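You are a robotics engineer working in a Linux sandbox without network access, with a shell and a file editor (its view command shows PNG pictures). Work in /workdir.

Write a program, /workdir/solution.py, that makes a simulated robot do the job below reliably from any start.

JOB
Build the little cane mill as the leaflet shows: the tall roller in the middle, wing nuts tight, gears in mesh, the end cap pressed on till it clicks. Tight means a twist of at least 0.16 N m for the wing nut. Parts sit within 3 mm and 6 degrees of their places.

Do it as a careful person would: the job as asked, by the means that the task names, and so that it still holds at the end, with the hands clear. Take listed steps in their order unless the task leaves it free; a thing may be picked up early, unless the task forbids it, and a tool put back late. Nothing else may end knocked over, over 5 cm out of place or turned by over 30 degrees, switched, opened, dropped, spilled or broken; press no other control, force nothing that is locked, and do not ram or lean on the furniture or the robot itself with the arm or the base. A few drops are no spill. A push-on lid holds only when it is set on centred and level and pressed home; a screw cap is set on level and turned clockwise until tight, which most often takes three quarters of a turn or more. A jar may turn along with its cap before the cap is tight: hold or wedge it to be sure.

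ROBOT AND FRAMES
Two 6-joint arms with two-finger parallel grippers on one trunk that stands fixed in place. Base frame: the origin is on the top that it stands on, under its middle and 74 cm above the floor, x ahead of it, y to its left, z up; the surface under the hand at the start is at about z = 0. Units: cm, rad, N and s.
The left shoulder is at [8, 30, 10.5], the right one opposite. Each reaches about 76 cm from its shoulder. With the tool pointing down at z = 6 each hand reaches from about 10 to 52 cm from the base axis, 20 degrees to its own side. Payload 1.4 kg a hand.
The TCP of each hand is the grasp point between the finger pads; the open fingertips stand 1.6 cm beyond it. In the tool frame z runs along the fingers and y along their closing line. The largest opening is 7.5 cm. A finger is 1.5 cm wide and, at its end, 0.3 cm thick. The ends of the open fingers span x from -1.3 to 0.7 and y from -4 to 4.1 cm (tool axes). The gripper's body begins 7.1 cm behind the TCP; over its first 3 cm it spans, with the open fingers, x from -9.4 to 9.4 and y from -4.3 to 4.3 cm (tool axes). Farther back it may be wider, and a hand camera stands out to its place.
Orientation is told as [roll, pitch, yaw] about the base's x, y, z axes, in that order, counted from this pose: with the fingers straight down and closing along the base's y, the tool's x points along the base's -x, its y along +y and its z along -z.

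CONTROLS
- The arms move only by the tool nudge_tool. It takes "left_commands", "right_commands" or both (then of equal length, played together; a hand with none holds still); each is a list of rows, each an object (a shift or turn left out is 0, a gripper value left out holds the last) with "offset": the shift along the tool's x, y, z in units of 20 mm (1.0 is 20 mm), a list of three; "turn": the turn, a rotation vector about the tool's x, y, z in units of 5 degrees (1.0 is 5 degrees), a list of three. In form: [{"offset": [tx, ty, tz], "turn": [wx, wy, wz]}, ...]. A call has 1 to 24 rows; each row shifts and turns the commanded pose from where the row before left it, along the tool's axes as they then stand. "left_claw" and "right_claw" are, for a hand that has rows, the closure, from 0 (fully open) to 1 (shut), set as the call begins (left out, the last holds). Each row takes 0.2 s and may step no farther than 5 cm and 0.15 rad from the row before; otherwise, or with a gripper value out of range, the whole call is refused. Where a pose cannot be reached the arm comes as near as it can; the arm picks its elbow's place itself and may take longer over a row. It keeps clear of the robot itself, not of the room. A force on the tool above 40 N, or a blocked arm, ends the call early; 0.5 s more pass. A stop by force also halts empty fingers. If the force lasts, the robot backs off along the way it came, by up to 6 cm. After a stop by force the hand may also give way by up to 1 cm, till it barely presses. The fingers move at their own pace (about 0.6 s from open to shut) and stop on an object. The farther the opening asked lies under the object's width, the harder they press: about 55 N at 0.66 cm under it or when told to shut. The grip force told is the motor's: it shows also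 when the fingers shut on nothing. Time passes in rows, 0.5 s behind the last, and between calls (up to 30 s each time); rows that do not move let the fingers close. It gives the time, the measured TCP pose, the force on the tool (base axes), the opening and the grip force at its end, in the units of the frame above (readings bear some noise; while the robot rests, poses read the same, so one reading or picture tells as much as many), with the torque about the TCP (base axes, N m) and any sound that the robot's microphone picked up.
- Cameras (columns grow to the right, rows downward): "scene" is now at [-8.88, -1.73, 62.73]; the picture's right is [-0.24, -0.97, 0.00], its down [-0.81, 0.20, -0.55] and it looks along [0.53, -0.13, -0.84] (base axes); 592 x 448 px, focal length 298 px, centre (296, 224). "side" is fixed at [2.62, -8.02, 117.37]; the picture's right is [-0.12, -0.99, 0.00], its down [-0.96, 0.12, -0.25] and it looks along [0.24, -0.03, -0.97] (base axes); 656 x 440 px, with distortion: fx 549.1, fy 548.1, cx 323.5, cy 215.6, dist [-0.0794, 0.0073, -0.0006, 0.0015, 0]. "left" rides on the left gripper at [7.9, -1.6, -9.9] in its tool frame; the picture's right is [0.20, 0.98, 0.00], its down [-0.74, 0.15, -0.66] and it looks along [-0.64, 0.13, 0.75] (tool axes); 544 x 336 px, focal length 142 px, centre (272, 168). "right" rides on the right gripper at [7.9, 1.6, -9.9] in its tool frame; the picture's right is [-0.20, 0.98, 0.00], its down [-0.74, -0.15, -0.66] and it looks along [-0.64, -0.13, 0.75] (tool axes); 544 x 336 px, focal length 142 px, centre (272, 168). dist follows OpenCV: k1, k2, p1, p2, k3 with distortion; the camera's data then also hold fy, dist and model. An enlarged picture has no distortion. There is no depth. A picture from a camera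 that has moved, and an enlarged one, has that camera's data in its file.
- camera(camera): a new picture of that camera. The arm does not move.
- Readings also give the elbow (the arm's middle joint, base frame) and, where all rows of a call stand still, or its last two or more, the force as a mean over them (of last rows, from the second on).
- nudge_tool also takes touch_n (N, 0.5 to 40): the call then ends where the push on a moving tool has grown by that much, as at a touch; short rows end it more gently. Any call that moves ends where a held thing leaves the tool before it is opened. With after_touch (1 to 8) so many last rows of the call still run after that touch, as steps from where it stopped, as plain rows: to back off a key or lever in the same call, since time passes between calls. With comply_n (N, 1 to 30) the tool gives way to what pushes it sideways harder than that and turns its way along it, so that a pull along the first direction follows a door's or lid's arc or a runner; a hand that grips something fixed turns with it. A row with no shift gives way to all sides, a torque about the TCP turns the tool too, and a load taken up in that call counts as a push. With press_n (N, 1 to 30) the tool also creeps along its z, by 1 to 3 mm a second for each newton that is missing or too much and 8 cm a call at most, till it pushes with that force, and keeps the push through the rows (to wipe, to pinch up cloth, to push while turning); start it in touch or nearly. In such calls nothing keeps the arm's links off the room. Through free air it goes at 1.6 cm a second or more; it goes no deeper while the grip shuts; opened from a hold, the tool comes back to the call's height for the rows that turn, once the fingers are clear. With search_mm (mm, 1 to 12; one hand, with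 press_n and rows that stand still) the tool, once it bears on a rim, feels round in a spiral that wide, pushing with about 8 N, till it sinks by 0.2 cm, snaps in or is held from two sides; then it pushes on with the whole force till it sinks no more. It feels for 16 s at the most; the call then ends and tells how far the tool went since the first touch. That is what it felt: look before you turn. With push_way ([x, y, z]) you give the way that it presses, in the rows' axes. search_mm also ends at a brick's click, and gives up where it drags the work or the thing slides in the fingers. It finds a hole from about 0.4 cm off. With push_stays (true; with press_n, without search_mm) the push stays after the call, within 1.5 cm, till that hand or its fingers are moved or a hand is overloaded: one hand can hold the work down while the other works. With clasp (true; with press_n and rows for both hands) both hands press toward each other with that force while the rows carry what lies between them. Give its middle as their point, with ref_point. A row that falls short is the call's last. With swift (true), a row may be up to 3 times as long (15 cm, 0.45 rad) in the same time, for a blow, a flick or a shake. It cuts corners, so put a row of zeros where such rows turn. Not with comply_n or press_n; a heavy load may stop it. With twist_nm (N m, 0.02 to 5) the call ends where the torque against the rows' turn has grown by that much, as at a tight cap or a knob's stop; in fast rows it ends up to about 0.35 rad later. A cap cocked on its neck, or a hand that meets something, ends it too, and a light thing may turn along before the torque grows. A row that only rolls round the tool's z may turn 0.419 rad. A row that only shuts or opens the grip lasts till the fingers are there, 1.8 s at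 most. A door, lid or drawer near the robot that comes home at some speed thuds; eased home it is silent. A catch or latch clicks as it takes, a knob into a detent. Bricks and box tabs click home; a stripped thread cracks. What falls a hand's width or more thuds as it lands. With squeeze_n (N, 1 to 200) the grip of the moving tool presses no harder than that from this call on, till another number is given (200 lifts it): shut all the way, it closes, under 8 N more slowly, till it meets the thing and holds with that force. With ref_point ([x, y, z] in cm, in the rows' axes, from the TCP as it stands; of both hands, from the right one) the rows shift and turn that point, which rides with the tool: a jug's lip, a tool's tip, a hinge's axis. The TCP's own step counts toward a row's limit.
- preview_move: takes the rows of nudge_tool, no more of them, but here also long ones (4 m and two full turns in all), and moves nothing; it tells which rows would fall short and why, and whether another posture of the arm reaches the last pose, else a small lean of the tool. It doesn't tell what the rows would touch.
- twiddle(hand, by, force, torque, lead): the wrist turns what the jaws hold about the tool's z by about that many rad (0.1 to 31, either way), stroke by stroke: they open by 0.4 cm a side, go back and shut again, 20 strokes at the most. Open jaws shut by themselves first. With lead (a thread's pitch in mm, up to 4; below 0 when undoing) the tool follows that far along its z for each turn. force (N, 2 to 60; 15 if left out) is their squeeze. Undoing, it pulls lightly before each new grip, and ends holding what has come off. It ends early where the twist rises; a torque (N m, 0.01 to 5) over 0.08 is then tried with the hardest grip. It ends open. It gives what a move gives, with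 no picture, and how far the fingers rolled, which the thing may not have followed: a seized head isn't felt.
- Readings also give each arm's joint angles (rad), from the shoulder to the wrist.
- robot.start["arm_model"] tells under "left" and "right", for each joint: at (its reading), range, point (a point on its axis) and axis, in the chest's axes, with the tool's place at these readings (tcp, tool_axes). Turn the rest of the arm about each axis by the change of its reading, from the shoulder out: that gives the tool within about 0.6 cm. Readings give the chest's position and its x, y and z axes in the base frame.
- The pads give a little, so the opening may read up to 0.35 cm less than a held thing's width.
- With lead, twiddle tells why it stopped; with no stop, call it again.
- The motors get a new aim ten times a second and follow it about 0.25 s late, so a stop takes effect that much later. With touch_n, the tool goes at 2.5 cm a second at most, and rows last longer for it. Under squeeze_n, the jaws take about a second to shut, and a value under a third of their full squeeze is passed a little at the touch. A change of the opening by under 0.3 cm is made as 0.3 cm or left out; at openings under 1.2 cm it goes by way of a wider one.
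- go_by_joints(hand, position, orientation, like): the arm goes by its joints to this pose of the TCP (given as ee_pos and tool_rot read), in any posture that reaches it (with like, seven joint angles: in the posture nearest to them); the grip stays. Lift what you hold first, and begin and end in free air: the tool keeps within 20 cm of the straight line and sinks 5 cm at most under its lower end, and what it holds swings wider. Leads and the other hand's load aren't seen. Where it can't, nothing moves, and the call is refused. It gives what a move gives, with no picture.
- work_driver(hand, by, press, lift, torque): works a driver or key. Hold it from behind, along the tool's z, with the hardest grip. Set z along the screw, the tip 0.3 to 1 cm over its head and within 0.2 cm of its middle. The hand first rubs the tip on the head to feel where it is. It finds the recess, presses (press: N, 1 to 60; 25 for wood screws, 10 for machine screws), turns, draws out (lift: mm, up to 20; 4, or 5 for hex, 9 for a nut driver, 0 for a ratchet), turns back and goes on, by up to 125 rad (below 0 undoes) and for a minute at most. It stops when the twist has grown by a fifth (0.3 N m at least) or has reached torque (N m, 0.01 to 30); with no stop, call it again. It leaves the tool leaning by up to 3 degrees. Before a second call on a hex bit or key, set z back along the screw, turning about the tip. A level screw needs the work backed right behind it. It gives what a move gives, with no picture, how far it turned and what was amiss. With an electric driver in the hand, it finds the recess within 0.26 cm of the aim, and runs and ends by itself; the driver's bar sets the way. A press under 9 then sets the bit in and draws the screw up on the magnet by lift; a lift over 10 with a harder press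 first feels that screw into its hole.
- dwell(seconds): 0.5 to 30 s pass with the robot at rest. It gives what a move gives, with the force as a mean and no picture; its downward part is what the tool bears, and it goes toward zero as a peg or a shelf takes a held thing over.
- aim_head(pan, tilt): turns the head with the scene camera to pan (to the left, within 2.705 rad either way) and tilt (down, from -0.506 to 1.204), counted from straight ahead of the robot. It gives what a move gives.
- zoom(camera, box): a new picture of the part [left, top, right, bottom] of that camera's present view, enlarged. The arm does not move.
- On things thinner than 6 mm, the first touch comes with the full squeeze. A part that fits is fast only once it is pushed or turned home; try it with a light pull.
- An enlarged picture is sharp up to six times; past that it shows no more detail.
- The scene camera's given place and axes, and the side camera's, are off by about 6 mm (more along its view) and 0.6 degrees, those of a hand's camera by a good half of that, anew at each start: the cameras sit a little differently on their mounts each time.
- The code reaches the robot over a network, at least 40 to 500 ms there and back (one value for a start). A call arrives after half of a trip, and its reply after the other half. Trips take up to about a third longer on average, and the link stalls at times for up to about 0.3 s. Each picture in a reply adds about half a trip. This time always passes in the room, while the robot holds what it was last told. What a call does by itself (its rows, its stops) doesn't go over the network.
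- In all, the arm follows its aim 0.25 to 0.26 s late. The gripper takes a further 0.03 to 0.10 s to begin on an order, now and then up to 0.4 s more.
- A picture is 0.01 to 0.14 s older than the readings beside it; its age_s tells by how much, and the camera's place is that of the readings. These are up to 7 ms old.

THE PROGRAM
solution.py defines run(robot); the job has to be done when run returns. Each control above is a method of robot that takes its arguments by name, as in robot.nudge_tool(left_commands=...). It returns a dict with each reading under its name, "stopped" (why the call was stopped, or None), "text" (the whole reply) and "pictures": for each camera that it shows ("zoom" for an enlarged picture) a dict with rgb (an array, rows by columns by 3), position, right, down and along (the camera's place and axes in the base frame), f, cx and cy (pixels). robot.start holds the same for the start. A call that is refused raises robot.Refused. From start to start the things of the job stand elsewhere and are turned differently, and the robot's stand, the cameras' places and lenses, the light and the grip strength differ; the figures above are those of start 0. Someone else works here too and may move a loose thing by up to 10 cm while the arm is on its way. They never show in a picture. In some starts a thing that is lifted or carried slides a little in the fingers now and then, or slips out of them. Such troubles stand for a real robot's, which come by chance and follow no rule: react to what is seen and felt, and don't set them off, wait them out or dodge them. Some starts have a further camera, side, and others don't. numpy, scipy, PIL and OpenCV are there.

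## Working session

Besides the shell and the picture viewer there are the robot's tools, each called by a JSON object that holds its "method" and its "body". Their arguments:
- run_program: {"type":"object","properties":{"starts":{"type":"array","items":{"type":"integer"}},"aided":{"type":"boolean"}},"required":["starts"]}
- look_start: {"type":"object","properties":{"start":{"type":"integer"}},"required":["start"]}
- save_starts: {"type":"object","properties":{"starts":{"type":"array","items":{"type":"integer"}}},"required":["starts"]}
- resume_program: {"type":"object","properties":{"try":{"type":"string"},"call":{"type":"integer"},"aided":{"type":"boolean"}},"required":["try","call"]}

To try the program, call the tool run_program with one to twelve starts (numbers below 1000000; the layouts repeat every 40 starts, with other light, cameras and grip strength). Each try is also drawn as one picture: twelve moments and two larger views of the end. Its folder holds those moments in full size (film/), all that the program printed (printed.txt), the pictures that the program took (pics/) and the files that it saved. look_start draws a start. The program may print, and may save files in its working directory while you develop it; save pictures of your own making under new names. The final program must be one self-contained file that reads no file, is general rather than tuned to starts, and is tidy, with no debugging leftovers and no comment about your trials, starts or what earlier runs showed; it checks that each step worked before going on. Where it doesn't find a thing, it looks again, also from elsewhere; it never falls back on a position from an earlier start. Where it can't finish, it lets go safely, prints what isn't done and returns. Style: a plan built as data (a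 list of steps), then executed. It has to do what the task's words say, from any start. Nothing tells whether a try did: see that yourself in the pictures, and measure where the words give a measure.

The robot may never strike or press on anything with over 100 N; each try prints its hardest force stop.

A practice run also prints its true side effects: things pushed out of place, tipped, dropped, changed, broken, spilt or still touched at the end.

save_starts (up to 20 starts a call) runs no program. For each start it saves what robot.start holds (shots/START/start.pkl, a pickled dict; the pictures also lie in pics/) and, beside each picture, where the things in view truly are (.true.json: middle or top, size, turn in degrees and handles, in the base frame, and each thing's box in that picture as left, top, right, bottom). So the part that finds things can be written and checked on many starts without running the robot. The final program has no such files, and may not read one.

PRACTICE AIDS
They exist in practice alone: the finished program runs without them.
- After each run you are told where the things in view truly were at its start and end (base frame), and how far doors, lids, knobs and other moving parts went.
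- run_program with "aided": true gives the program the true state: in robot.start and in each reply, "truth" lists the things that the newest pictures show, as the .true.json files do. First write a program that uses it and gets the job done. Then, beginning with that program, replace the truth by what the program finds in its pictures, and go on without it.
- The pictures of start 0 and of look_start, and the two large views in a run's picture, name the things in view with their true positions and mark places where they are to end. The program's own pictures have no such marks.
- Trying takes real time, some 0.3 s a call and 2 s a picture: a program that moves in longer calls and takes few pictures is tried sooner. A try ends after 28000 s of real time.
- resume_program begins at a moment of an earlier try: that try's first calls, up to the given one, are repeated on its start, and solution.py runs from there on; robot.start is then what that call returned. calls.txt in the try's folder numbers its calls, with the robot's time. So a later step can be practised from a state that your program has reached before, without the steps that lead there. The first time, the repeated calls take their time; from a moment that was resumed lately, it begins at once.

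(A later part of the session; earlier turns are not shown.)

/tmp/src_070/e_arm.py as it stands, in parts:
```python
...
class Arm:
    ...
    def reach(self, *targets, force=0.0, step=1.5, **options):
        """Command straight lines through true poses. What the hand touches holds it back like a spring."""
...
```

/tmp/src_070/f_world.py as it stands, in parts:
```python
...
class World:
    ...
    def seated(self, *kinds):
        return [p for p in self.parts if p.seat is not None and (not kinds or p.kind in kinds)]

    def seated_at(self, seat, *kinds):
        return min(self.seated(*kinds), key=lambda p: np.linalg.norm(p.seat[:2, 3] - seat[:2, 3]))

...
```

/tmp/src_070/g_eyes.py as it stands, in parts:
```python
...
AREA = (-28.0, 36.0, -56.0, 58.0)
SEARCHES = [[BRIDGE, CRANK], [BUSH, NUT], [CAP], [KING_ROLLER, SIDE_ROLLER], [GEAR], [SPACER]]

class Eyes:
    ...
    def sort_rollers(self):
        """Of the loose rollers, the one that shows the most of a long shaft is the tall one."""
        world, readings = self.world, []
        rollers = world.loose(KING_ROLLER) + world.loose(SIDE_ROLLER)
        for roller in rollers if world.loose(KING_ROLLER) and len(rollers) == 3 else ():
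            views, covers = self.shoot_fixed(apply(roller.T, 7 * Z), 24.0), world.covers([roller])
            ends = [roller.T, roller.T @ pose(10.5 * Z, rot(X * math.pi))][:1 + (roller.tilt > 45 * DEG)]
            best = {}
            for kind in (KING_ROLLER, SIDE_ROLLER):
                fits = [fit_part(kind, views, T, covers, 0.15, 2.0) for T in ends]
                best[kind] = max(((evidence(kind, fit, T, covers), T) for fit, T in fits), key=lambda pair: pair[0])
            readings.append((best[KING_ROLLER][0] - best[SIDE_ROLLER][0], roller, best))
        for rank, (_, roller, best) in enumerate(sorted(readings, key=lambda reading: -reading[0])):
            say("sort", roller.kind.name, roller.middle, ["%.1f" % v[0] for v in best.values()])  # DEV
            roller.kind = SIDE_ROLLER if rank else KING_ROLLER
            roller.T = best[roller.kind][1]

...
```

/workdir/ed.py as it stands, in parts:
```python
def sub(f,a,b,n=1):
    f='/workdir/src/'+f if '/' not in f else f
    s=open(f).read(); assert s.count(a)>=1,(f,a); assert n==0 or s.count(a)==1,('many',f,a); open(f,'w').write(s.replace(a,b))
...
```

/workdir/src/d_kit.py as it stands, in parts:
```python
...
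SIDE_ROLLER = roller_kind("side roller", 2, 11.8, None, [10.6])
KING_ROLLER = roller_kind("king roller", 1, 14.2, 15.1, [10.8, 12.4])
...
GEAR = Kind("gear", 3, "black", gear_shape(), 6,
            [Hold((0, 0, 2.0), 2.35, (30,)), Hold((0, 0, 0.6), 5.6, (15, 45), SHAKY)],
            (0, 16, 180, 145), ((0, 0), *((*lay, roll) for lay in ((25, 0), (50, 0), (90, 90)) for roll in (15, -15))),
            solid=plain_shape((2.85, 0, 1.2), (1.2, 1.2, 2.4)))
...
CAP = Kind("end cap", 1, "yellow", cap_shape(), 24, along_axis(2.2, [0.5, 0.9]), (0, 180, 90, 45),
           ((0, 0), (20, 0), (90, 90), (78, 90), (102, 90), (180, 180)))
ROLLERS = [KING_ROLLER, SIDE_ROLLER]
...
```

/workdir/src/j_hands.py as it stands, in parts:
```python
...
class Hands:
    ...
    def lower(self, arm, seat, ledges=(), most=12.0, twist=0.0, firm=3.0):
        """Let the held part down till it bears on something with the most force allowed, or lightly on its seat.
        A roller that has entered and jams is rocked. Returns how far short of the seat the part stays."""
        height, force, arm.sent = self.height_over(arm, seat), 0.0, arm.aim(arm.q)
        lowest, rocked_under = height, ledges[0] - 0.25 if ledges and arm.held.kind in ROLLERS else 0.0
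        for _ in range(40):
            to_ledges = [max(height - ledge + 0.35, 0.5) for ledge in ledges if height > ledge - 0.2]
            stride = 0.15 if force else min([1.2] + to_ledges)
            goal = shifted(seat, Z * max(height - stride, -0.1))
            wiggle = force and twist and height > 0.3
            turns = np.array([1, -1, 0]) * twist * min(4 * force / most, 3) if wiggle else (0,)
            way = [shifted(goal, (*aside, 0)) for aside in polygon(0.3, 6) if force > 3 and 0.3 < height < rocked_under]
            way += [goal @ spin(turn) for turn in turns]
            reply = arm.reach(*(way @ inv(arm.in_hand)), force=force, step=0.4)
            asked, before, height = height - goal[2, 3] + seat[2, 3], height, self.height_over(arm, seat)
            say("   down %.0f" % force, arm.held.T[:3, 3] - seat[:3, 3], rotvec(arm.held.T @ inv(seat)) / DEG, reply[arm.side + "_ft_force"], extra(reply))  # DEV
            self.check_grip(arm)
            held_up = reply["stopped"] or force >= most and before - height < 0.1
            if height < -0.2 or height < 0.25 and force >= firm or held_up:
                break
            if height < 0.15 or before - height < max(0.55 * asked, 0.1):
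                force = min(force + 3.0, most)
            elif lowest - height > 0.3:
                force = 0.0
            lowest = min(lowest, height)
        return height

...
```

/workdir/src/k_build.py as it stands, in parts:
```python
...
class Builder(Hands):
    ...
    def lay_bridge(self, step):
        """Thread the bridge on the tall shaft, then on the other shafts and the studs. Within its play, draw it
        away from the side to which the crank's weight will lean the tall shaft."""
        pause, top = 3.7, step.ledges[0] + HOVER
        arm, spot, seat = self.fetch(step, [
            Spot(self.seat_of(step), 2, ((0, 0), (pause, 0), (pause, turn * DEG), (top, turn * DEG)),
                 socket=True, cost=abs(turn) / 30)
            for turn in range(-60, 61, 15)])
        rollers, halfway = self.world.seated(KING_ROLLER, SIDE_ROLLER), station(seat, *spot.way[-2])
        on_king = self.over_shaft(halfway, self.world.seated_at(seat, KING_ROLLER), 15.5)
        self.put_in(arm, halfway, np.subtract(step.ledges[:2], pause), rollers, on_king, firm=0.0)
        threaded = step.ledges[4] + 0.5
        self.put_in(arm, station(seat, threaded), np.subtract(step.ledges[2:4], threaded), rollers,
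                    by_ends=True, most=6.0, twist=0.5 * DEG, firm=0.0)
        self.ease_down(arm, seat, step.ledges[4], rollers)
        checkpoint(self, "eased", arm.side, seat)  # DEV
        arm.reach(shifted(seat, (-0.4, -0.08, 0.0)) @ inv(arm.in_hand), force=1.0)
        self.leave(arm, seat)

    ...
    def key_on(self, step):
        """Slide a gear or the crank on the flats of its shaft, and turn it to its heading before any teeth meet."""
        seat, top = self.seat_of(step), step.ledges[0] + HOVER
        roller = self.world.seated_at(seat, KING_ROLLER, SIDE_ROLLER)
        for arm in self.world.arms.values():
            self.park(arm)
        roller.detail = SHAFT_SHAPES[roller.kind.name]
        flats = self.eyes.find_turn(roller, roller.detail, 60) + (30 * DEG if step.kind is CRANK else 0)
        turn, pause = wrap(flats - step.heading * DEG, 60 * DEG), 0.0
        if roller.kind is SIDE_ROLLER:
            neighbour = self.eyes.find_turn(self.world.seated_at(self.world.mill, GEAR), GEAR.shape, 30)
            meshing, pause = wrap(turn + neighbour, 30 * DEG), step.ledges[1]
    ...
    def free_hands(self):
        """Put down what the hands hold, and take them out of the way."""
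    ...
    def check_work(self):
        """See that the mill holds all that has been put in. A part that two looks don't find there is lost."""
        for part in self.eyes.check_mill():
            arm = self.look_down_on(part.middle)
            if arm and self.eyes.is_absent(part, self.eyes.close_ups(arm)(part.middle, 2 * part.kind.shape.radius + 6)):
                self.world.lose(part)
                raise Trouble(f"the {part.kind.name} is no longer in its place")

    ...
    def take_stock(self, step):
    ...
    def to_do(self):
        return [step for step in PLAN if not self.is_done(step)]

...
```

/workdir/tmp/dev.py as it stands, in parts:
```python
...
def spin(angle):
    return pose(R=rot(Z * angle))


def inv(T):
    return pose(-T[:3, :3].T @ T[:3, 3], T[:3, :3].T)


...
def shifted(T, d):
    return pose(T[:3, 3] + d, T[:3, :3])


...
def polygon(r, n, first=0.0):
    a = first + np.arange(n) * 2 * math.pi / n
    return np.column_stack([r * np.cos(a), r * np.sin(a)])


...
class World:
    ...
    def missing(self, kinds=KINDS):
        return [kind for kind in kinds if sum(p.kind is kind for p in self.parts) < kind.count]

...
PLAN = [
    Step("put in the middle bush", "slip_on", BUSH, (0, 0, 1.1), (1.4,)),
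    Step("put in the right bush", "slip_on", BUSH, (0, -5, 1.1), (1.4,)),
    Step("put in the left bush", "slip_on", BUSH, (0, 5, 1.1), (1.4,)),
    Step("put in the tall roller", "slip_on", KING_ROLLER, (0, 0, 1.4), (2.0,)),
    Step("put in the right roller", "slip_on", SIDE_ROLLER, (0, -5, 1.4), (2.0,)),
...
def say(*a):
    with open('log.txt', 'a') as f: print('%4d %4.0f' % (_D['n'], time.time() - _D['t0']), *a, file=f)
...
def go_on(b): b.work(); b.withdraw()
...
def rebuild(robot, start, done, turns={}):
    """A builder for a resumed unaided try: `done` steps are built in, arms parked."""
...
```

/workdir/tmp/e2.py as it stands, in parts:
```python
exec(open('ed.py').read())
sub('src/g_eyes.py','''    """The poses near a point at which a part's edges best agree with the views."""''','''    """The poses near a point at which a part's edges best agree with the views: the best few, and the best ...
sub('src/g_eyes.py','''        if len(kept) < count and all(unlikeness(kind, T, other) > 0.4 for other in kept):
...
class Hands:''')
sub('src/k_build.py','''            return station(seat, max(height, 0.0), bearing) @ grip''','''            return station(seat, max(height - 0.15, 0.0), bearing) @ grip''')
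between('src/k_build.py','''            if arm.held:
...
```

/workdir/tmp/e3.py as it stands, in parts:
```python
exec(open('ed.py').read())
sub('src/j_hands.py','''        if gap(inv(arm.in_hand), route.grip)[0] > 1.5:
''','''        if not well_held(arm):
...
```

```bash
cd /workdir && cat > /tmp/e1.py <<'EOF'
import sys; sys.path.insert(0,'/workdir')
from ed import sub
sub('j_hands.py', """        lowest, rocked_under = height, ledges[0] - 0.25 if ledges and arm.held.kind in ROLLERS else 0.0
""", """        lowest, rocked_under = height, ledges[0] - 0.25 if arm.held.kind in ROLLERS and ledges else 0.0
""")
sub('j_hands.py', """            way = [shifted(goal, (*aside, 0)) for aside in polygon(0.3, 6) if force > 3 and 0.3 < height < rocked_under]
            way += [goal @ spin(turn) for turn in turns]
            reply = arm.reach(*(way @ inv(arm.in_hand)), force=force, step=0.4)
""", """            rocking = polygon(0.3, 6) if force > 3 and 0.3 < height < rocked_under else ()
            way = [shifted(goal, (*aside, 0)) for aside in rocking] + [goal @ spin(turn) for turn in turns]
            reply = arm.reach(*[T @ inv(arm.in_hand) for T in way], force=force, step=0.4)
""")
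sub('g_eyes.py', "[CAP], [KING_ROLLER, SIDE_ROLLER], [GEAR]", "[CAP], ROLLERS, [GEAR]")
sub('g_eyes.py', "for kind in (KING_ROLLER, SIDE_ROLLER):", "for kind in ROLLERS:")
sub('k_build.py', "self.world.seated(KING_ROLLER, SIDE_ROLLER)", "self.world.seated(*ROLLERS)")
sub('k_build.py', "self.world.seated_at(seat, KING_ROLLER, SIDE_ROLLER)", "self.world.seated_at(seat, *ROLLERS)")
EOF
python3 /tmp/e1.py; grep -n "def polygon" -A6 src/*.py; grep -n "def reach" -A45 src/e_arm.py; grep -n "ROLLER" src/h_plan.py src/f_world.py; grep -n "def seated\b" -A8 src/f_world.py; grep -n "def seated_at" -A8 src/f_world.py
```

```text
src/b_shape.py:7:def polygon(r, n, first=0.0):
src/b_shape.py-8-    a = first + np.arange(n) * 2 * math.pi / n
src/b_shape.py-9-    return np.column_stack([r * np.cos(a), r * np.sin(a)])
src/b_shape.py-10-
src/b_shape.py-11-
src/b_shape.py-12-class Shape:
src/b_shape.py-13-    """A union of cylinders and convex blocks, with the edges that a picture shows of it."""
301:    def reach(self, *targets, force=0.0, step=1.5, **options):
302-        """Command straight lines through true poses. What the hand touches holds it back like a spring."""
303-        poses, A, pushed = [], self.tool, self.sent
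304-        for B in targets:
305-            far, turn = np.maximum(gap(A, B), gap(pushed, self.aim(self.joints(B)[0], force)))
306-            shares = np.linspace(0, 1, max(1, math.ceil(max(far / step, turn / 0.11))) + 1)[1:]
307-            line = self.aim(self.joints(np.array([blend(A, B, s) for s in shares]))[0], force)
308-            lag = pushed @ inv(self.aim(self.joints(A)[0], force))
309-            poses += [blend(lag @ T, T, s) for T, s in zip(line, shares)]
310-            A, pushed = B, poses[-1]
311-        return self.play(poses, **options)
312-
313-    def glide(self, *targets, **options):
314-        """Go through true poses in free air, making up for what the hand is off by now."""
315-        self.sent = self.aim(self.q)
316-        return self.reach(*targets, **options)
317-
318-    def settle(self, T, within=0.06, tries=3):
319-        """Correct the pose till the readings agree with T."""
320-        for _ in range(tries):
321-            far, turn = gap(self.tool, T)
322-            if far < within and turn < 5 * within * DEG + 0.2 * DEG:
323-                return
324-            self.glide(T)
325-
326-    def sweep(self, poses, opening, **options):
327-        """Set the fingers, and once they are there go through true poses, one to a row."""
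328-        self.sent = self.aim(self.q)
329-        return self.play([self.sent] * 3 + list(self.aim(self.joints(np.array(poses))[0])), opening, **options)
330-
331-    def set_opening(self, opening, **options):
332-        return self.send([{}], opening, **options)
57:    def seated(self, *kinds):
58-        return [p for p in self.parts if p.seat is not None and (not kinds or p.kind in kinds)]
59-
60-    def seated_at(self, seat, *kinds):
61-        return min(self.seated(*kinds), key=lambda p: np.linalg.norm(p.seat[:2, 3] - seat[:2, 3]))
62-
63-    def loose(self, kind=None):
64-        return [p for p in self.parts if p.seat is None and (kind is None or p.kind is kind)]
65-
60:    def seated_at(self, seat, *kinds):
61-        return min(self.seated(*kinds), key=lambda p: np.linalg.norm(p.seat[:2, 3] - seat[:2, 3]))
62-
63-    def loose(self, kind=None):
64-        return [p for p in self.parts if p.seat is None and (kind is None or p.kind is kind)]
65-
66-    def missing(self, kinds=KINDS):
67-        return [kind for kind in kinds if sum(p.kind is kind for p in self.parts) < kind.count]
68-
```

```bash
cd /workdir && sed -n 600,625p runs/071_start416/calls.txt; echo; sed -n 490,503p runs/071_start418/calls.txt; cat runs/071_start416/printed.txt | head -30
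```

```text
600 692.6 s zoom
601 698.8 s nudge_tool
602 703.0 s nudge_tool
603 703.8 s nudge_tool
604 705.0 s nudge_tool
605 706.4 s nudge_tool
606 707.5 s nudge_tool
607 708.8 s nudge_tool
608 709.6 s nudge_tool
609 710.6 s nudge_tool
610 712.2 s nudge_tool
611 717.9 s nudge_tool
612 721.7 s nudge_tool
613 721.8 s zoom
614 721.9 s zoom
615 722.3 s zoom
616 722.4 s zoom
617 722.6 s zoom
618 722.8 s zoom
619 723.0 s zoom
620 723.1 s zoom
621 723.3 s zoom
622 723.5 s zoom
623 723.7 s zoom
624 723.8 s zoom
625 724.0 s zoom

490 883.5 s zoom
491 884.0 s zoom
492 885.0 s zoom
493 885.5 s zoom
494 891.9 s nudge_tool
495 893.3 s nudge_tool
496 893.7 s zoom
497 894.2 s zoom
498 894.8 s zoom
499 900.4 s nudge_tool
500 900.7 s zoom
501 901.2 s zoom
502 902.0 s zoom
503 902.6 s zoom
227 s, put in the right bush: the bush is no longer where it was. Clearing up and looking again.
692 s, put in the left roller: the side roller doesn't go in. Clearing up and looking again.
926 s, put in the left roller: the side roller in the hand can't be made out. Clearing up and looking again.
947 s, put in the left roller: the left arm fell short of its way (None). Clearing up and looking again.
The mill is built.
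```

```bash
cd /workdir && cat > exp/cocked.py <<'EOF'
def experiment(robot):
    b = rebuild(robot, 418, 5)
    PLAN[6:] = []
    with suppress(Trouble):
        b.check_work()
    say('missing', [k.name for k in b.world.missing()], [(p.kind.name, p.middle) for p in b.world.lost])
    b.free_hands()
    b.take_stock(b.to_do()[0])
    go_on(b)
EOF
cat > exp/roller416.py <<'EOF'
def experiment(robot):
    b = rebuild(robot, 416, 5)
    PLAN[6:] = []
    go_on(b)
EOF
python3 build.py dev exp/cocked.py
```

```text
3115 lines
```

{"method": "resume_program", "body": {"try": "071_start418", "call": 499}}

```text
start 418: the program ran to its end; ended at 1313 s after 250 calls; force stops 0; side effects: none; picture: runs/073_start418/film.png
truly, at the start (base frame, cm): bronze bush middle [31.9, 43.2, 1.2], turned -165.0 degrees; side roller middle [53.7, 28.5, 5.9], turned -61.0 degrees; iron gear middle [44.7, -29.4, 2.4], turned 146.0 degrees; bronze bush middle [13.1, 10.0, 1.2], turned 13.0 degrees; king roller middle [57.7, 23.8, 2.5], turned 112.0 degrees; iron gear middle [38.1, -44.3, 2.4], turned 85.0 degrees; bronze bush middle [21.3, 33.9, 2.4], turned -131.0 degrees; side roller middle [46.5, 27.0, 7.2], turned -90.0 degrees; iron gear middle [46.5, -40.0, 2.4], turned -90.0 degrees; spacer tube middle [27.0, 26.0, 5.0], turned -90.0 degrees; spacer tube middle [27.0, 18.0, 5.0], turned -90.0 degrees; bridge plate middle [47.5, -2.0, 2.5], turned -90.0 degrees; mill crank middle [32.9, -25.2, 4.7], turned 62.0 degrees; wing nut middle [17.9, -23.0, 1.1], turned -1.0 degrees; wing nut middle [21.1, -41.8, 2.3], turned 75.0 degrees; end cap middle [25.9, -47.8, 0.8], turned -107.0 degrees
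truly, at the end (base frame, cm): bronze bush middle [32.5, -6.9, 3.5], turned -30.0 degrees; side roller middle [32.5, 3.1, 8.5], turned -152.0 degrees; iron gear middle [44.7, -29.4, 2.4], turned 146.0 degrees; bronze bush middle [32.5, 3.1, 3.5], turned -142.0 degrees; king roller middle [32.6, -1.9, 10.2], turned 156.0 degrees; iron gear middle [38.1, -44.3, 2.4], turned 85.0 degrees; bronze bush middle [32.5, -1.9, 3.5], turned 156.0 degrees; side roller middle [32.5, -6.9, 8.5], turned 179.0 degrees; iron gear middle [46.5, -40.0, 2.4], turned -90.0 degrees; spacer tube middle [27.0, 26.0, 5.0], turned -90.0 degrees; spacer tube middle [27.0, 18.0, 5.0], turned -90.0 degrees; bridge plate middle [47.5, -2.0, 2.5], turned -90.0 degrees; mill crank middle [32.9, -25.2, 4.7], turned 62.0 degrees; wing nut middle [17.9, -23.0, 1.1], turned -1.0 degrees; wing nut middle [21.1, -41.8, 2.3], turned 75.0 degrees; end cap middle [25.9, -47.8, 0.8], turned -107.0 degrees
```

```bash
cd /workdir; d=$(ls -d runs/072* | tail -1); echo $d; grep -v "^ *[0-9]* *[0-9]* cal\|misfits\|errors" $d/log.txt | cut -c1-220 | tail -120
```

```text
ls: cannot access 'runs/072*': No such file or directory
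grep: /log.txt: No such file or directory
```

```bash
cd /workdir && d=runs/073_start418; cat $d/printed.txt; grep -v "^ *[0-9]* *[0-9]* cal\|misfits\|errors" $d/log.txt | cut -c1-200 | tail -130
```

```text
   6    8 foot scene 0.55 [31.32 -1.37  0.95] [31.5  -1.25  1.2 ] -0.0 0.0
   9   12 foot side 0.54 [31.74 -1.66  1.74] [31.5  -1.25  1.2 ] -0.1 0.0
  25   34    [14.9  0.1  1.2] bridge score 0.81 worth 133.9 [14.98 -0.05  1.34] 0 [300, 300]
  27   41    [ -1.  -25.1   1.2] crank score 0.58 worth 29.5 [  0.34 -23.29   3.54] 0 [300, 300]
  29   48    [-11.5 -38.9   1.2] wing nut score 0.61 worth 17.3 [-11.41 -39.83   0.98] 0 [220, 300]
  31   56    [-15.4 -20.9   0. ] wing nut score 0.57 worth 16.8 [-14.63 -21.06  -0.18] 3 [300, 300]
  33   62    [ -6.7 -45.8   0. ] end cap score 0.68 worth 19.6 [ -6.59 -45.82  -0.5 ] 1 [122, 260]
  35   72    [14.  38.2  5.9] side roller score 0.48 worth 20.6 [13.93 37.93  6.15] 0 [300, 300]
  37   76    [ 12.5 -37.7   1.2] gear score 0.64 worth 21.9 [ 13.99 -38.03   1.2 ] 0 [258, 300]
  39   80    [ 10.7 -26.9   1.2] gear score 0.61 worth 20.5 [ 12.17 -27.44   1.23] 0 [260, 300]
  41   85    [-28.   22.6   0. ] gear score 0.09 worth 27.3 [-28.    22.4   -0.02] 177 [300, 300]
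  43   89    [  4.4 -40.7   1.2] gear score 0.62 worth 26.9 [  5.59 -42.33   1.18] 0 [260, 300]
  45   96    [-5.5  19.9   3.75] spacer score 0.64 worth 17.9 [-5.56 19.92  3.81] 0 [295, 295]
  47  102    [-5.5  28.    3.75] spacer score 0.69 worth 20.4 [-5.56 27.91  3.82] 0 [295, 295]
  50  110 fingers left 0.47 [ 0.65  1.47 -0.09  0.23 -0.4  -0.48]
  53  119 fingers left 0.50 [ 0.55  1.6  -0.25  0.17 -0.76 -0.48]
  69  178 fingers right 0.45 [-0.42 -0.99 -0.65  0.16 -0.14  0.23]
  73  188 fingers right 0.49 [-0.81 -1.55 -0.06  0.35 -0.3   0.12]
  76  197 fingers right 0.46 [-0.58 -1.31 -0.72  0.49 -0.02  0.26]
  79  205 fingers right 0.48 [ 0.24 -1.51  0.09  0.19  0.16  0.17]
  82  212 fingers right 0.48 [ 0.25 -1.41  0.11  0.13 -0.22  0.21]
  85  220 fingers right 0.50 [-0.16 -1.56  0.16  0.28  0.27  0.17]
  88  242 CK rebuilt
  90  245 mill 0.63 [450, 450] [-0.02  0.    0.  ] -0.13
  90  245    still bush 0.18 [298, 150] [-0.25  0.18 -0.08]
  95  255    still bush 0.19 [272, 298, 295] [-0.34  0.09 -0.01]
  95  255 missing ['bush'] [('bush', array([0.  , 5.  , 2.25]))]
  98  261 mill 0.59 [450, 450] [-0.02  0.    0.  ] -0.14
 100  264    still bridge 0.81 [300, 300] [-0.02 -0.    0.02]
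 102  266    still crank 0.52 [300, 300] [ 0.01 -0.01 -0.02]
 104  268    still wing nut 0.61 [220, 300] [-0.  0.  0.]
 106  271    still wing nut 0.56 [300, 300] [ 0.01 -0.   -0.01]
 108  273    still end cap 0.67 [122, 260] [-0.01  0.01  0.02]
 110  275    still side roller 0.47 [300, 300] [-0.03 -0.02  0.03]
 112  278    still gear 0.63 [258, 300] [-0.02  0.01  0.02]
 114  280    still gear 0.62 [260, 300] [-0.    0.01  0.01]
 116  282    still gear 0.63 [260, 300] [-0.    0.01  0.01]
 118  284    still spacer 0.64 [295, 295] [ 0.01  0.   -0.03]
 120  286    still spacer 0.68 [295, 295] [-0. -0. -0.]
 125  296 in seat? 0.66 [-0.05  0.22  1.1 ] [29.6   2.08  0.37]
 125  296 CK step put in the left bush
 125  307 route put in the left bush right 9.5 [-0.01  4.65  3.2 ] tilt 30 w 2.80 lean 27 [ 0.   -0.83  2.96]
 132  333 sight bush [0.69 0.   0.62] [106, 0, 137] part [-0.01 -0.01  0.  ] tool [-0.07  0.05 -0.03]
 137  340 at grip None [-0.02 -0.06  0.06] open 3.40/3.40 [0.4, -0.9, 1.6]
 138  345 gripped 2.65 of 2.80 59.6 [1.3, 1.5, -0.1]
 139  353 lifted [-0.1, 0.2, -1.1] 2.62 [0.04 0.06 2.99] [-0.03  0.28  0.08 -0.31 -0.03 -0.01]
 142  357 held bush [0.73 0.  ] [0.73 0.   0.73] [111, 0, 60] place [ 0.06 -0.41  0.07] [-0.49  5.06  0.97] tool [-0.11 -0.07 -0.05] 0.0
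 151  393 held bush [0.62 0.  ] [0.62 0.28 0.58] [231, 229, 226] place [-0.14  0.01  0.15] [-0.92 -0.87 -0.04] tool [ 0.41 -0.21 -0.15] 0.2
 152  397    down 0 [ 0.08 -0.05  1.46] [-0.2  -0.23  0.04] [-0.1, 2.5, 0.5] 
 153  400    down 0 [0.11 0.05 0.33] [-0.3  -0.15  0.19] [0.4, -0.6, 0.6] 
 154  404    down 0 [0.05 0.08 0.11] [-0.04 -0.29  0.03] [-0.4, -1.7, 1.6] 
 155  413    down 3 [0.04 0.03 0.06] [ 0.1  -0.25 -0.18] [1.1, -2.4, 4.0] 
 157  425 opened [ 0.1   0.01 -0.02] [0.06 0.2  0.13]
 158  427 route put in the left bush right 2.8 [ -2.   -38.     1.15] tilt 0 w 2.80 lean 20 [ 0.   -0.42  3.18]
 162  433 sight bush [0.74 0.26 0.11] [259, 336, 261] part [ 0.13 -0.13  0.01] tool [-0.27  0.16 -0.11]
 165  437 at grip None [ 0.01 -0.01 -0.04] open 4.61/4.60 [-0.8, -0.6, 0.6]
 166  440 gripped 2.69 of 2.80 60.0 [-0.6, 0.2, 0.4]
 167  447 lifted [-0.7, 0.5, -1.8] 2.69 [ 0.09 -0.06  3.12] [ 0.04  0.33 -0.11 -0.17  0.01  0.02]
 170  451 held bush [0.67 0.  ] [0.67 0.17 0.11] [266, 147, 105] place [-0.02 -0.24  0.03] [ 2.65 -4.55  0.64] tool [0.06 0.01 0.03] 0.1
 177  484 held bush [0.6 0. ] [0.58 0.   0.66] [265, 0, 84] place [ 0.08 -0.01 -0.02] [ 2.8   1.1  -0.02] tool [-0.01 -0.12 -0.03] 0.0
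 177  484 CK over put in the left bush
 181  491 held bush [0.56 0.46] [0.58 0.52 0.   0.63] [264, 264, 0, 83] place [-0.02 -0.    0.02] [-0.12  0.15  0.02] tool [ 0.03 -0.14 -0.01] 0.3
 181  491   off [0.2  0.17 0.94] [ 2.64  0.91 -0.  ]
 188  504 held bush [0.58 0.49] [0.61 0.54 0.   0.62] [264, 264, 0, 68] place [ 0.01 -0.   -0.01] [ 0.15  0.23 -0.01] tool [ 0.11 -0.1   0.06] 0.5
 188  504   off [0.12 0.08 0.22] [ 0.14  0.15 -0.  ]
 194  514 held bush [0.59 0.47] [0.6  0.55 0.   0.66] [264, 264, 0, 69] place [-0.  0.  0.] [-0.01  0.01  0.  ] tool [0.02 0.02 0.03] 0.1
 194  514   off [-0.04  0.05  0.32] [ 0.03  0.27 -0.  ]
 194  514 CK lined
 195  517    down 0 [-0.01 -0.04  0.96] [-0.34  0.28  0.  ] [-1.1, -3.0, -0.9] 
 196  525    down 0 [ 0.06 -0.1   0.04] [-0.55 -0.09 -0.01] [-1.0, -3.2, 2.3] 
 197  537    down 3 [-0.01 -0.08 -0.04] [-0.36 -0.27 -0.07] [-1.2, -2.8, 4.4] 
 199  553 opened [ 0.13 -0.24 -0.06] [ 0.27  0.56 -0.04]
 203  561 seen bush [0.64 0.49] [0.64 0.   0.61] [289, 0, 81] place [-0.02  0.02  0.08] [-0.33  0.44 -0.  ] tool [ 0.01 -0.   -0.03] 0.2
 203  561 TRUE 
 205  563 mill 0.69 [14, 341] [-0.02 -0.   -0.  ] -0.12
 205  563 CK step put in the left roller
 205  565 route put in the left roller left 1.5 [13.93 37.93  6.15] tilt 0 w 4.65 lean 20 [0.   0.46 8.28]
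 211  582 sight side roller [0.52 0.52 0.54] [392, 311, 221] part [ 0.06  0.06 -0.07] tool [-0.39 -0.23 -0.16]
 214  585 at grip None [-0.06 -0.03  0.03] open 6.50/6.40 [-3.6, -1.4, 0.0]
 215  591 gripped 4.60 of 4.65 59.8 [2.5, 0.0, 2.7]
 216  597 lifted [0.0, -0.6, -6.3] 4.60 [0.09 0.01 3.22] [-0.05 -0.19  0.26 -0.48 -0.12  0.01]
 219  600 held side roller [0.52 0.  ] [0.5  0.5  0.57] [348, 197, 180] place [ 0.06  0.36 -0.07] [-0.03  0.38  0.77] tool [ 0.04 -0.14 -0.11] 0.3
 225  612 held side roller [0.48 0.  ] [0.47 0.53 0.36] [310, 116, 24] place [ 0.03 -0.01 -0.04] [-0.09 -0.07  0.11] tool [-0.17  0.24  0.13] 0.0
 225  612 CK over put in the left roller
 229  617 held side roller [0.46 0.53] [0.37 0.47 0.51 0.35] [68, 308, 117, 24] place [ 0.02  0.01 -0.02] [ 0.15 -0.2   0.05] tool [-0.13  0.19  0.06] 0.5
 229  618   off [-0.28  0.26  0.94] [-0.18  0.45  0.  ]
 236  627 held side roller [0.48 0.56] [0.36 0.49 0.56 0.25] [86, 328, 113, 19] place [ 0.02 -0.02 -0.05] [-0.44  0.39  0.12] tool [ 0.02  0.01 -0.  ] 0.1
 236  627   off [-0.07  0.04  0.28] [-0.3   0.51  0.  ]
 236  627 CK lined
 237  630    down 0 [0.   0.01 1.47] [ 0.03 -0.19 -0.12] [2.9, -1.8, -3.1] 
 238  636    down 0 [0.   0.07 0.13] [ 0.02 -0.3  -0.09] [3.2, -1.5, -3.3] 
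 239  642    down 3 [ 0.04  0.18 -0.01] [ 0.03 -0.2   0.1 ] [2.9, -0.8, 2.5] 
 241  651 opened [ 0.29 -0.14  0.2 ] [ 0.05  0.24 -0.09]
 245  655 seen side roller [0.56 0.56] [0.56 0.56 0.23] [374, 185, 22] place [-0.02  0.06  0.01] [-0.03 -0.17  0.  ] tool [-0.17 -0.05  0.06] 0.5
 245  655 TRUE 
 247  657 mill 0.66 [450, 285] [-0.01 -0.    0.  ] -0.18
 250  664 END
```

```bash
cd /workdir && python3 build.py dev exp/roller416.py; uptime
```

```text
3110 lines
 08:40:02 up 1 day,  6:47,  0 users,  load average: 0.00, 0.04, 0.05
```

{"method": "resume_program", "body": {"try": "071_start416", "call": 612}}

```text
start 416: the program ran to its end; ended at 2470 s after 1491 calls; force stops 0; side effects: none; picture: runs/074_start416/film.png
truly, at the start (base frame, cm): bronze bush middle [33.8, 39.4, 2.4], turned 153.0 degrees; side roller middle [35.0, 35.7, 3.5], turned 92.0 degrees; iron gear middle [43.5, -33.9, 2.4], turned 150.0 degrees; bronze bush middle [23.2, 33.9, 2.4], turned 19.0 degrees; king roller middle [63.2, 34.1, 2.3], turned 90.0 degrees; iron gear middle [32.6, -47.9, 1.9], turned 162.0 degrees; bronze bush middle [18.1, 1.9, 1.2], turned 109.0 degrees; side roller middle [53.7, 25.4, 5.9], turned -19.0 degrees; iron gear middle [44.8, -49.6, 1.2], turned 47.0 degrees; spacer tube middle [27.0, 26.0, 5.0], turned -90.0 degrees; spacer tube middle [27.0, 18.0, 5.0], turned -90.0 degrees; bridge plate middle [47.5, -2.0, 2.5], turned -90.0 degrees; mill crank middle [36.5, -30.7, 4.7], turned -90.0 degrees; wing nut middle [22.6, -19.5, 2.3], turned 149.0 degrees; wing nut middle [21.7, -43.2, 2.3], turned -65.0 degrees; end cap middle [28.0, -31.6, 2.0], turned -83.0 degrees
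truly, at the end (base frame, cm): bronze bush middle [32.5, -6.9, 3.5], turned 120.0 degrees; side roller middle [46.4, 36.0, 7.2], turned 66.0 degrees; iron gear middle [43.5, -33.9, 2.4], turned 150.0 degrees; bronze bush middle [32.5, 3.1, 3.5], turned 89.0 degrees; king roller middle [32.5, -1.9, 10.2], turned -8.0 degrees; iron gear middle [32.6, -47.9, 1.9], turned 162.0 degrees; bronze bush middle [32.5, -2.0, 3.5], turned 153.0 degrees; side roller middle [32.5, -6.9, 8.5], turned -109.0 degrees; iron gear middle [44.8, -49.6, 1.2], turned 47.0 degrees; spacer tube middle [27.0, 26.0, 5.0], turned -90.0 degrees; spacer tube middle [27.0, 18.0, 5.0], turned -90.0 degrees; bridge plate middle [47.5, -2.0, 2.5], turned -90.0 degrees; mill crank middle [36.5, -30.7, 4.7], turned -90.0 degrees; wing nut middle [22.6, -19.5, 2.3], turned 143.0 degrees; wing nut middle [21.7, -43.2, 2.3], turned -65.0 degrees; end cap middle [28.0, -31.6, 2.0], turned -83.0 degrees
1223 s, put in the left roller: the side roller in the hand can't be made out. Clearing up and looking again.
1250 s, put in the left roller: the left arm fell short of its way (None). Clearing up and looking again.
1348 s, put in the left roller: the grip on the side roller missed. Clearing up and looking again.
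1495 s, put in the left roller: the side roller is no longer where it was. Clearing up and looking again.
1658 s, put in the left roller: the side roller is no longer where it was. Clearing up and looking again.
1774 s, put in the left roller: the grip on the side roller missed. Clearing up and looking again.
1868 s, put in the left roller: the side roller is no longer where it was. Clearing up and looking again.
1970 s, put in the left roller: the grip on the side roller missed. Clearing up and looking again.
2068 s, put in the left roller: the side roller slipped out of the fingers. Clearing up and looking again.
2167 s, put in the left roller: the grip on the side roller missed. Clearing up and looking again.
2379 s, put in the left roller: the side roller is no longer where it was. Clearing up and looking again.
```

```bash
cd /workdir; d=$(ls -d runs/*_start416 | tail -1); echo $d; cat $d/printed.txt; grep -v "^ *[0-9]* *[0-9]* cal\|misfits\|errors\|still\|worth" $d/log.txt | cut -c1-200 | tail -150
```

```text
runs/074_start416
1223 s, put in the left roller: the side roller in the hand can't be made out. Clearing up and looking again.
1250 s, put in the left roller: the left arm fell short of its way (None). Clearing up and looking again.
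1348 s, put in the left roller: the grip on the side roller missed. Clearing up and looking again.
1495 s, put in the left roller: the side roller is no longer where it was. Clearing up and looking again.
1658 s, put in the left roller: the side roller is no longer where it was. Clearing up and looking again.
1774 s, put in the left roller: the grip on the side roller missed. Clearing up and looking again.
1868 s, put in the left roller: the side roller is no longer where it was. Clearing up and looking again.
1970 s, put in the left roller: the grip on the side roller missed. Clearing up and looking again.
2068 s, put in the left roller: the side roller slipped out of the fingers. Clearing up and looking again.
2167 s, put in the left roller: the grip on the side roller missed. Clearing up and looking again.
2379 s, put in the left roller: the side roller is no longer where it was. Clearing up and looking again.
 495 1364 held side roller [0.27 0.  ] [0.27 0.14 0.18] [338, 225, 118] place [-0.05 -0.41  0.42] [-2.02 -1.01 -0.91] tool [-0.02 -0.25  0.12] 0.3
 495 1364 held side roller [0.45 0.  ] [0.45 0.2  0.11] [384, 236, 176] place [ 1.64 -0.13 -0.66] [ 0.52 -0.11 -0.3 ] tool [-0.11 -0.11 -0.14] 0.2
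 496 1367    down 0 [-0.14  0.1   2.13] [-0.01  0.08  0.15] [-1.7, -0.8, -3.7] 
 497 1370    down 0 [0.61 0.36 1.69] [ 0.55 -1.73  0.12] [1.4, 0.5, 10.5] 
 498 1373    down 3 [0.6  0.33 1.77] [ 0.43 -1.22  0.15] [-2.9, -0.4, 0.4] 
 500 1378 opened [0.12 0.09 0.17] [-0.04  0.11 -0.11]
 501 1381 route put in the left roller left 2.4 [13.98 38.15  5.95] tilt 0 w 4.65 lean 20 [ 0.   -0.26  8.77]
 506 1388 sight side roller [0.2  0.28 0.  ] [227, 165, 0] part [-0.05 -0.01  0.1 ] tool [ 0.34  0.51 -0.  ]
 509 1391 TROUBLE the side roller is no longer where it was 
 509 1391 CK step put in the left roller
 513 1398 mill 0.59 [450, 450] [-0.    0.02 -0.01] 0.04
 607 1538 CK step put in the left roller
 607 1547 route put in the left roller left 14.8 [30.05 31.24  1.25] tilt 90 w 4.65 lean 25 [0.   0.58 4.94]
 612 1558 sight side roller [0.28 0.37 0.37] [383, 266, 356] part [ 0.07  0.05 -0.11] tool [-0.27  0.05  0.93]
 618 1561 at grip None [-0.03 -0.01  0.01] open 6.46/6.40 [-9.6, -0.6, -1.9]
 619 1563 gripped 4.54 of 4.65 58.7 [5.4, 0.5, 1.1]
 620 1565 lifted [-6.2, -0.1, -6.4] 4.54 [0.16 0.04 3.57] [ 0.05 -0.06 -0.58  0.1   0.07 -0.06]
 624 1567 held side roller [0.19 0.  ] [0.19 0.16 0.28] [336, 65, 278] place [-0.07 -0.12  0.13] [ 1.62 -0.14 -0.1 ] tool [-0.37 -0.15  0.12] 0.3
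 624 1568 held side roller [0.19 0.  ] [0.19 0.44 0.37] [333, 63, 273] place [ 0.06 -0.13  0.06] [ 0.51 -0.25 -0.09] tool [-0.24  0.18 -0.06] 0.6
 624 1568 held side roller [0.38 0.  ] [0.38 0.23 0.17] [322, 151, 274] place [ 1.59 -0.1  -0.45] [ 0.94  0.02 -0.08] tool [-0.05  0.3  -0.05] 0.8
 630 1578 held side roller [0.44 0.  ] [0.44 0.33 0.35] [342, 226, 64] place [-0.01 -0.05  0.03] [-0.05 -0.41 -0.07] tool [-0.07 -0.04  0.05] 0.2
 631 1579    down 0 [0.03 0.07 1.85] [-0.03 -0.13 -0.1 ] [0.1, -0.4, -3.5] 
 632 1580    down 0 [0.03 0.07 0.78] [-0.03 -0.02 -0.03] [1.0, -0.6, -3.3] 
 633 1581    down 0 [0.06 0.05 0.05] [-0.04 -0.02 -0.14] [-0.3, -0.1, -3.9] 
 634 1582    down 3 [-0.06  0.05 -0.11] [-0.05  0.25 -0.07] [0.2, 0.3, -3.2] 
 636 1585 opened [ 0.07 -0.04  0.02] [ 0.16 -0.12 -0.33]
 637 1595 route put in the left roller left 7.9 [ 2.   36.    2.34] tilt 90 w 4.65 lean 30 [0.   1.19 8.34]
 641 1604 sight side roller [0.51 0.47 0.25] [348, 136, 78] part [-0.17 -0.22  0.01] tool [-0.21  1.2  -0.51]
 644 1616 route put in the left roller left 9.3 [ 1.84 34.68  2.33] tilt 90 w 4.65 lean 40 [0.   0.1  5.83]
 650 1629 sight side roller [0.35 0.29 0.  ] [384, 227, 0] part [ 0.03 -0.09 -0.16] tool [-0.14  0.38  0.51]
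 653 1632 TROUBLE the side roller is no longer where it was 
 653 1632 CK step put in the left roller
 656 1637 mill 0.59 [450, 450] [-0.    0.02 -0.01] 0.04
 750 1782 CK step put in the left roller
 750 1790 route put in the left roller left 8.0 [ 1.88 35.49  2.26] tilt 90 w 4.65 lean 30 [0.   1.19 8.34]
 755 1801 sight side roller [0.52 0.51 0.68] [349, 127, 86] part [-0.01 -0.08  0.09] tool [-0.13  0.86 -0.48]
 759 1803 at grip None [-0.05  0.04  0.04] open 6.46/6.40 [0.6, -1.4, 1.3]
 760 1807 gripped 0.00 of 4.65 45.7 [-0.7, -3.4, 8.5]
 765 1814 TROUBLE the grip on the side roller missed 
 765 1814 CK step put in the left roller
 769 1820 mill 0.59 [450, 450] [-0.    0.02 -0.01] 0.04
 863 1948 CK step put in the left roller
 863 1955 route put in the left roller left 9.1 [ 3.12 35.49  2.28] tilt 90 w 4.65 lean 40 [0.   0.1  5.83]
 868 1964 sight side roller [0.34 0.51 0.  ] [386, 232, 0] part [ 0.07  0.11 -0.16] tool [-0.24  0.3   0.98]
 871 1967 TROUBLE the side roller is no longer where it was 
 871 1967 CK step put in the left roller
 874 1972 mill 0.59 [450, 450] [-0.    0.02 -0.01] 0.03
 966 2098 CK step put in the left roller
 966 2106 route put in the left roller left 7.9 [ 3.13 35.53  2.28] tilt 90 w 4.65 lean 33 [0.   1.19 8.34]
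 971 2117 sight side roller [0.53 0.67 0.58] [347, 41, 180] part [-0.01 -0.09  0.09] tool [ 0.17  0.86 -0.47]
 975 2120 at grip None [0.   0.01 0.07] open 6.40/6.40 [0.5, -0.5, 0.6]
 976 2123 gripped 0.00 of 4.65 45.0 [-0.6, 0.3, 5.3]
 981 2132 TROUBLE the grip on the side roller missed 
 981 2132 CK step put in the left roller
 985 2138 mill 0.59 [450, 450] [ 0.    0.02 -0.01] 0.04
1077 2255 CK step put in the left roller
1077 2263 route put in the left roller left 8.0 [ 5.73 36.91  2.27] tilt 89 w 4.65 lean 33 [0.   1.19 8.34]
1083 2275 sight side roller [0.37 0.43 0.39] [420, 445, 442] part [ 0.02  0.04 -0.03] tool [0.43 0.6  0.19]
1086 2278 at grip None [ 0.02  0.01 -0.01] open 6.43/6.40 [0.7, 0.7, 0.3]
1087 2281 gripped 4.22 of 4.65 58.5 [-0.8, -1.3, 0.0]
1088 2286 lifted [0.2, 0.3, -2.9] 0.00 [ 0.41 -0.69  2.1 ] [-0.28  1.04  2.79 -3.63  2.94 -0.77]
1089 2286 TROUBLE the side roller slipped out of the fingers 
1089 2286 CK step put in the left roller
1093 2290 mill 0.59 [450, 450] [-0.    0.02 -0.01] 0.04
1187 2417 CK step put in the left roller
1187 2425 route put in the left roller left 7.9 [ 7.72 35.42  2.3 ] tilt 90 w 4.65 lean 33 [0.   1.19 8.34]
1193 2437 sight side roller [0.51 0.48 0.44] [351, 98, 173] part [-0.03 -0.08  0.1 ] tool [ 0.15  0.86 -0.29]
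1195 2439 at grip None [ 0.   -0.06 -0.01] open 6.43/6.40 [-0.1, -0.5, 1.6]
1196 2443 gripped 0.00 of 4.65 45.1 [-0.8, -2.6, 5.9]
1201 2452 TROUBLE the grip on the side roller missed 
1201 2452 CK step put in the left roller
1205 2459 mill 0.59 [450, 450] [-0.    0.02 -0.01] 0.04
1299 2591 CK step put in the left roller
1299 2600 route put in the left roller left 9.3 [ 6.55 35.35  2.34] tilt 90 w 4.65 lean 40 [0.   0.1  5.83]
1304 2612 sight side roller [0.29 0.5  0.  ] [384, 250, 0] part [ 0.06  0.08 -0.12] tool [-0.15  0.18  0.61]
1309 2616 at grip None [-0.01 -0.04 -0.02] open 6.40/6.40 [-3.5, 0.2, -0.3]
1310 2621 gripped 4.58 of 4.65 59.2 [-3.5, -0.1, -0.5]
1311 2625 lifted [-0.2, 0.1, -6.8] 4.58 [0.14 0.17 3.29] [ 0.05  0.09 -0.16 -0.14 -0.58  0.05]
1314 2627 held side roller [0.26 0.  ] [0.26 0.24 0.33] [338, 227, 21] place [0.14 0.22 0.3 ] [-2.18  2.58  0.7 ] tool [ 0.46  0.08 -0.24] 0.1
1314 2627 held side roller [0.25 0.  ] [0.25 0.53 0.3 ] [311, 214, 2] place [ 0.37 -0.03 -0.06] [-0.39 -0.72 -0.06] tool [ 0.22  0.39 -0.1 ] 0.3
1314 2627 held side roller [0.43 0.  ] [0.43 0.16 0.16] [333, 260, 83] place [ 1.68 -0.14 -1.2 ] [-1.33 -0.36 -0.42] tool [-0.1  -0.06  0.1 ] 0.4
1319 2638 held side roller [0.42 0.  ] [0.42 0.24 0.17] [333, 192, 193] place [ 0.02  0.04 -0.06] [ 0.02 -0.41  0.18] tool [-0.04  0.02 -0.05] 0.5
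1320 2640    down 0 [-0.04  0.06  2.02] [0.19 0.05 0.22] [-0.1, 0.5, -3.4] 
1321 2642    down 0 [-0.03  0.05  0.87] [ 0.18 -0.05  0.24] [-0.2, 0.2, -3.0] 
1322 2643    down 0 [-0.04  0.04 -0.05] [0.16 0.09 0.19] [0.3, 0.4, -1.9] 
1323 2647    down 3 [-0.06  0.   -0.07] [0.01 0.11 0.12] [0.7, 5.3, 2.1] 
1325 2653 opened [ 0.04  0.   -0.02] [-0.25  0.01  0.05]
1326 2662 route put in the left roller left 7.9 [ 2.   36.    2.34] tilt 90 w 4.65 lean 30 [0.   1.19 8.34]
1331 2673 sight side roller [0.26 0.27 0.27] [425, 380, 450] part [ 0.11 -0.03 -0.09] tool [0.06 0.22 0.79]
1334 2685 route put in the left roller left 8.6 [ 2.59 35.19  2.28] tilt 90 w 4.65 lean 50 [ 0.   -0.27  6.09]
1340 2698 sight side roller [0.46 0.51 0.46] [370, 307, 450] part [ 0.01  0.05 -0.07] tool [ 0.86 -0.87  0.28]
1343 2711 route put in the left roller left 10.3 [ 2.58 35.19  2.27] tilt 90 w 4.65 lean 20 [ 0.   -0.05  8.13]
1347 2719 sight side roller [0.43 0.47 0.49] [391, 306, 293] part [-0.02  0.01 -0.01] tool [ 0.47 -0.34 -0.19]
1349 2721 at grip None [ 0.04 -0.03  0.04] open 6.50/6.40 [1.9, 0.8, 1.2]
1350 2725 gripped 4.58 of 4.65 59.2 [3.0, 0.7, 1.5]
1351 2728 lifted [0.0, -1.0, -5.5] 4.58 [0.12 0.05 3.21] [ 0.18  0.47 -0.48  0.23  0.24  0.02]
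1354 2730 held side roller [0.47 0.  ] [0.47 0.32 0.15] [255, 202, 242] place [-0.02 -0.07 -0.25] [-0.18 -1.53 -0.33] tool [ 0.14  0.   -0.02] 0.2
1360 2741 held side roller [0.55 0.  ] [0.55 0.2  0.17] [257, 331, 323] place [ 0.08 -0.03 -0.12] [0.09 0.74 0.04] tool [-0.17  0.05 -0.05] 0.3
1364 2743 held side roller [0.55 0.42] [0.39 0.61 0.43 0.41] [106, 257, 359, 365] place [ 0.05 -0.01 -0.06] [0.31 0.02 0.02] tool [ 0.34 -0.66  0.33] 0.6
1364 2743   off [-0.01  0.76  1.54] [ 1.19  0.62 -0.  ]
1370 2748 held side roller [0.56 0.45] [0.41 0.62 0.5  0.4 ] [106, 257, 320, 324] place [-0.  0.  0.] [ 0.01 -0.03 -0.  ] tool [-0.03  0.06 -0.06] 0.1
1370 2748   off [ 0.01 -0.05  0.23] [-0.16 -0.13  0.  ]
1370 2748 CK lined
1371 2749    down 0 [-0.07  0.02  1.64] [ 0.    0.19 -0.1 ] [-0.5, -0.2, -3.7] 
1372 2750    down 0 [-0.13  0.07  0.45] [-0.03  0.22 -0.21] [0.3, -0.1, -3.6] 
1373 2753    down 0 [-0.11  0.05 -0.07] [-0.03  0.   -0.12] [-2.3, -1.9, -2.9] 
1374 2757    down 3 [-0.11  0.05 -0.14] [ 0.07 -0.06 -0.14] [0.4, 1.9, -0.2] 
1376 2763 opened [-0.05 -0.01 -0.06] [-0.1   0.2   0.28]
1377 2766 route put in the left roller left 1.6 [14. 38.  6.] tilt 0 w 4.65 lean 20 [0.   0.46 8.28]
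1382 2774 sight side roller [0.26 0.54 0.52] [392, 301, 113] part [-0.05  0.03 -0.02] tool [-0.81  0.84 -0.03]
1385 2777 TROUBLE the side roller is no longer where it was 
1385 2777 CK step put in the left roller
1388 2783 mill 0.59 [450, 450] [ 0.    0.02 -0.01] 0.04
1482 2909 CK step put in the left roller
1482 2911 route put in the left roller left 1.6 [13.85 37.97  6.06] tilt 0 w 4.65 lean 20 [0.   0.46 8.28]
1488 2918 sight side roller [0.51 0.54 0.53] [392, 306, 107] part [-0.01  0.03 -0.04] tool [0.81 1.02 0.49]
1491 2922 TROUBLE the side roller is no longer where it was 
1491 2922 Traceback (most recent call last):
  File "solution.py", line 3086, in run
    try: experiment(robot)
         ~~~~~~~~~~^^^^^^^
  File "solution.py", line 3110, in experiment
    go_on(b)
    ~~~~~^^^
  File "solution.py", line 3090, in go_on
    def go_on(b): b.work(); b.withdraw()
                  ~~~~~~^^
  File "solution.py", line 2992, in work
    getattr(self, step.skill)(step)
    ~~~~~~~~~~~~~~~~~~~~~~~~~^^^^^^
  File "solution.py", line 2750, in slip_on
    self.leave(*self.set_on(step, step.push))
                ~~~~~~~~~~~^^^^^^^^^^^^^^^^^
  File "solution.py", line 2746, in set_on
    arm, _, seat = self.fetch(step, [Spot(self.seat_of(step), 24, ((0, 0), (top / 2, 0), (top, 0)), socket=True)])
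                   ~~~~~~~~~~^^^^^^^^^^^^^^^^^^^^^^^^^^^^^^^^^^^^^^^^^^^^^^^^^^^^^^^^^^^^^^^^^^^^^^^^^^^^^^^^^^^^^
  File "solution.py", line 2720, in fetch
    elif self.pick_up(route):
         ~~~~~~~~~~~~^^^^^^^
  File "solution.py", line 2487, in pick_up
    if not self.sight_loose(arm, part):
           ~~~~~~~~~~~~~~~~^^^^^^^^^^^
  File "solution.py", line 2391, in sight_loose
    self.find_again(arm, part)
    ~~~~~~~~~~~~~~~^^^^^^^^^^^
  File "solution.py", line 2399, in find_again
    raise Trouble(f"the {part.kind.name} is no longer where it was")
<run_path>.Trouble: the side roller is no longer where it was

1491 2922 END
```

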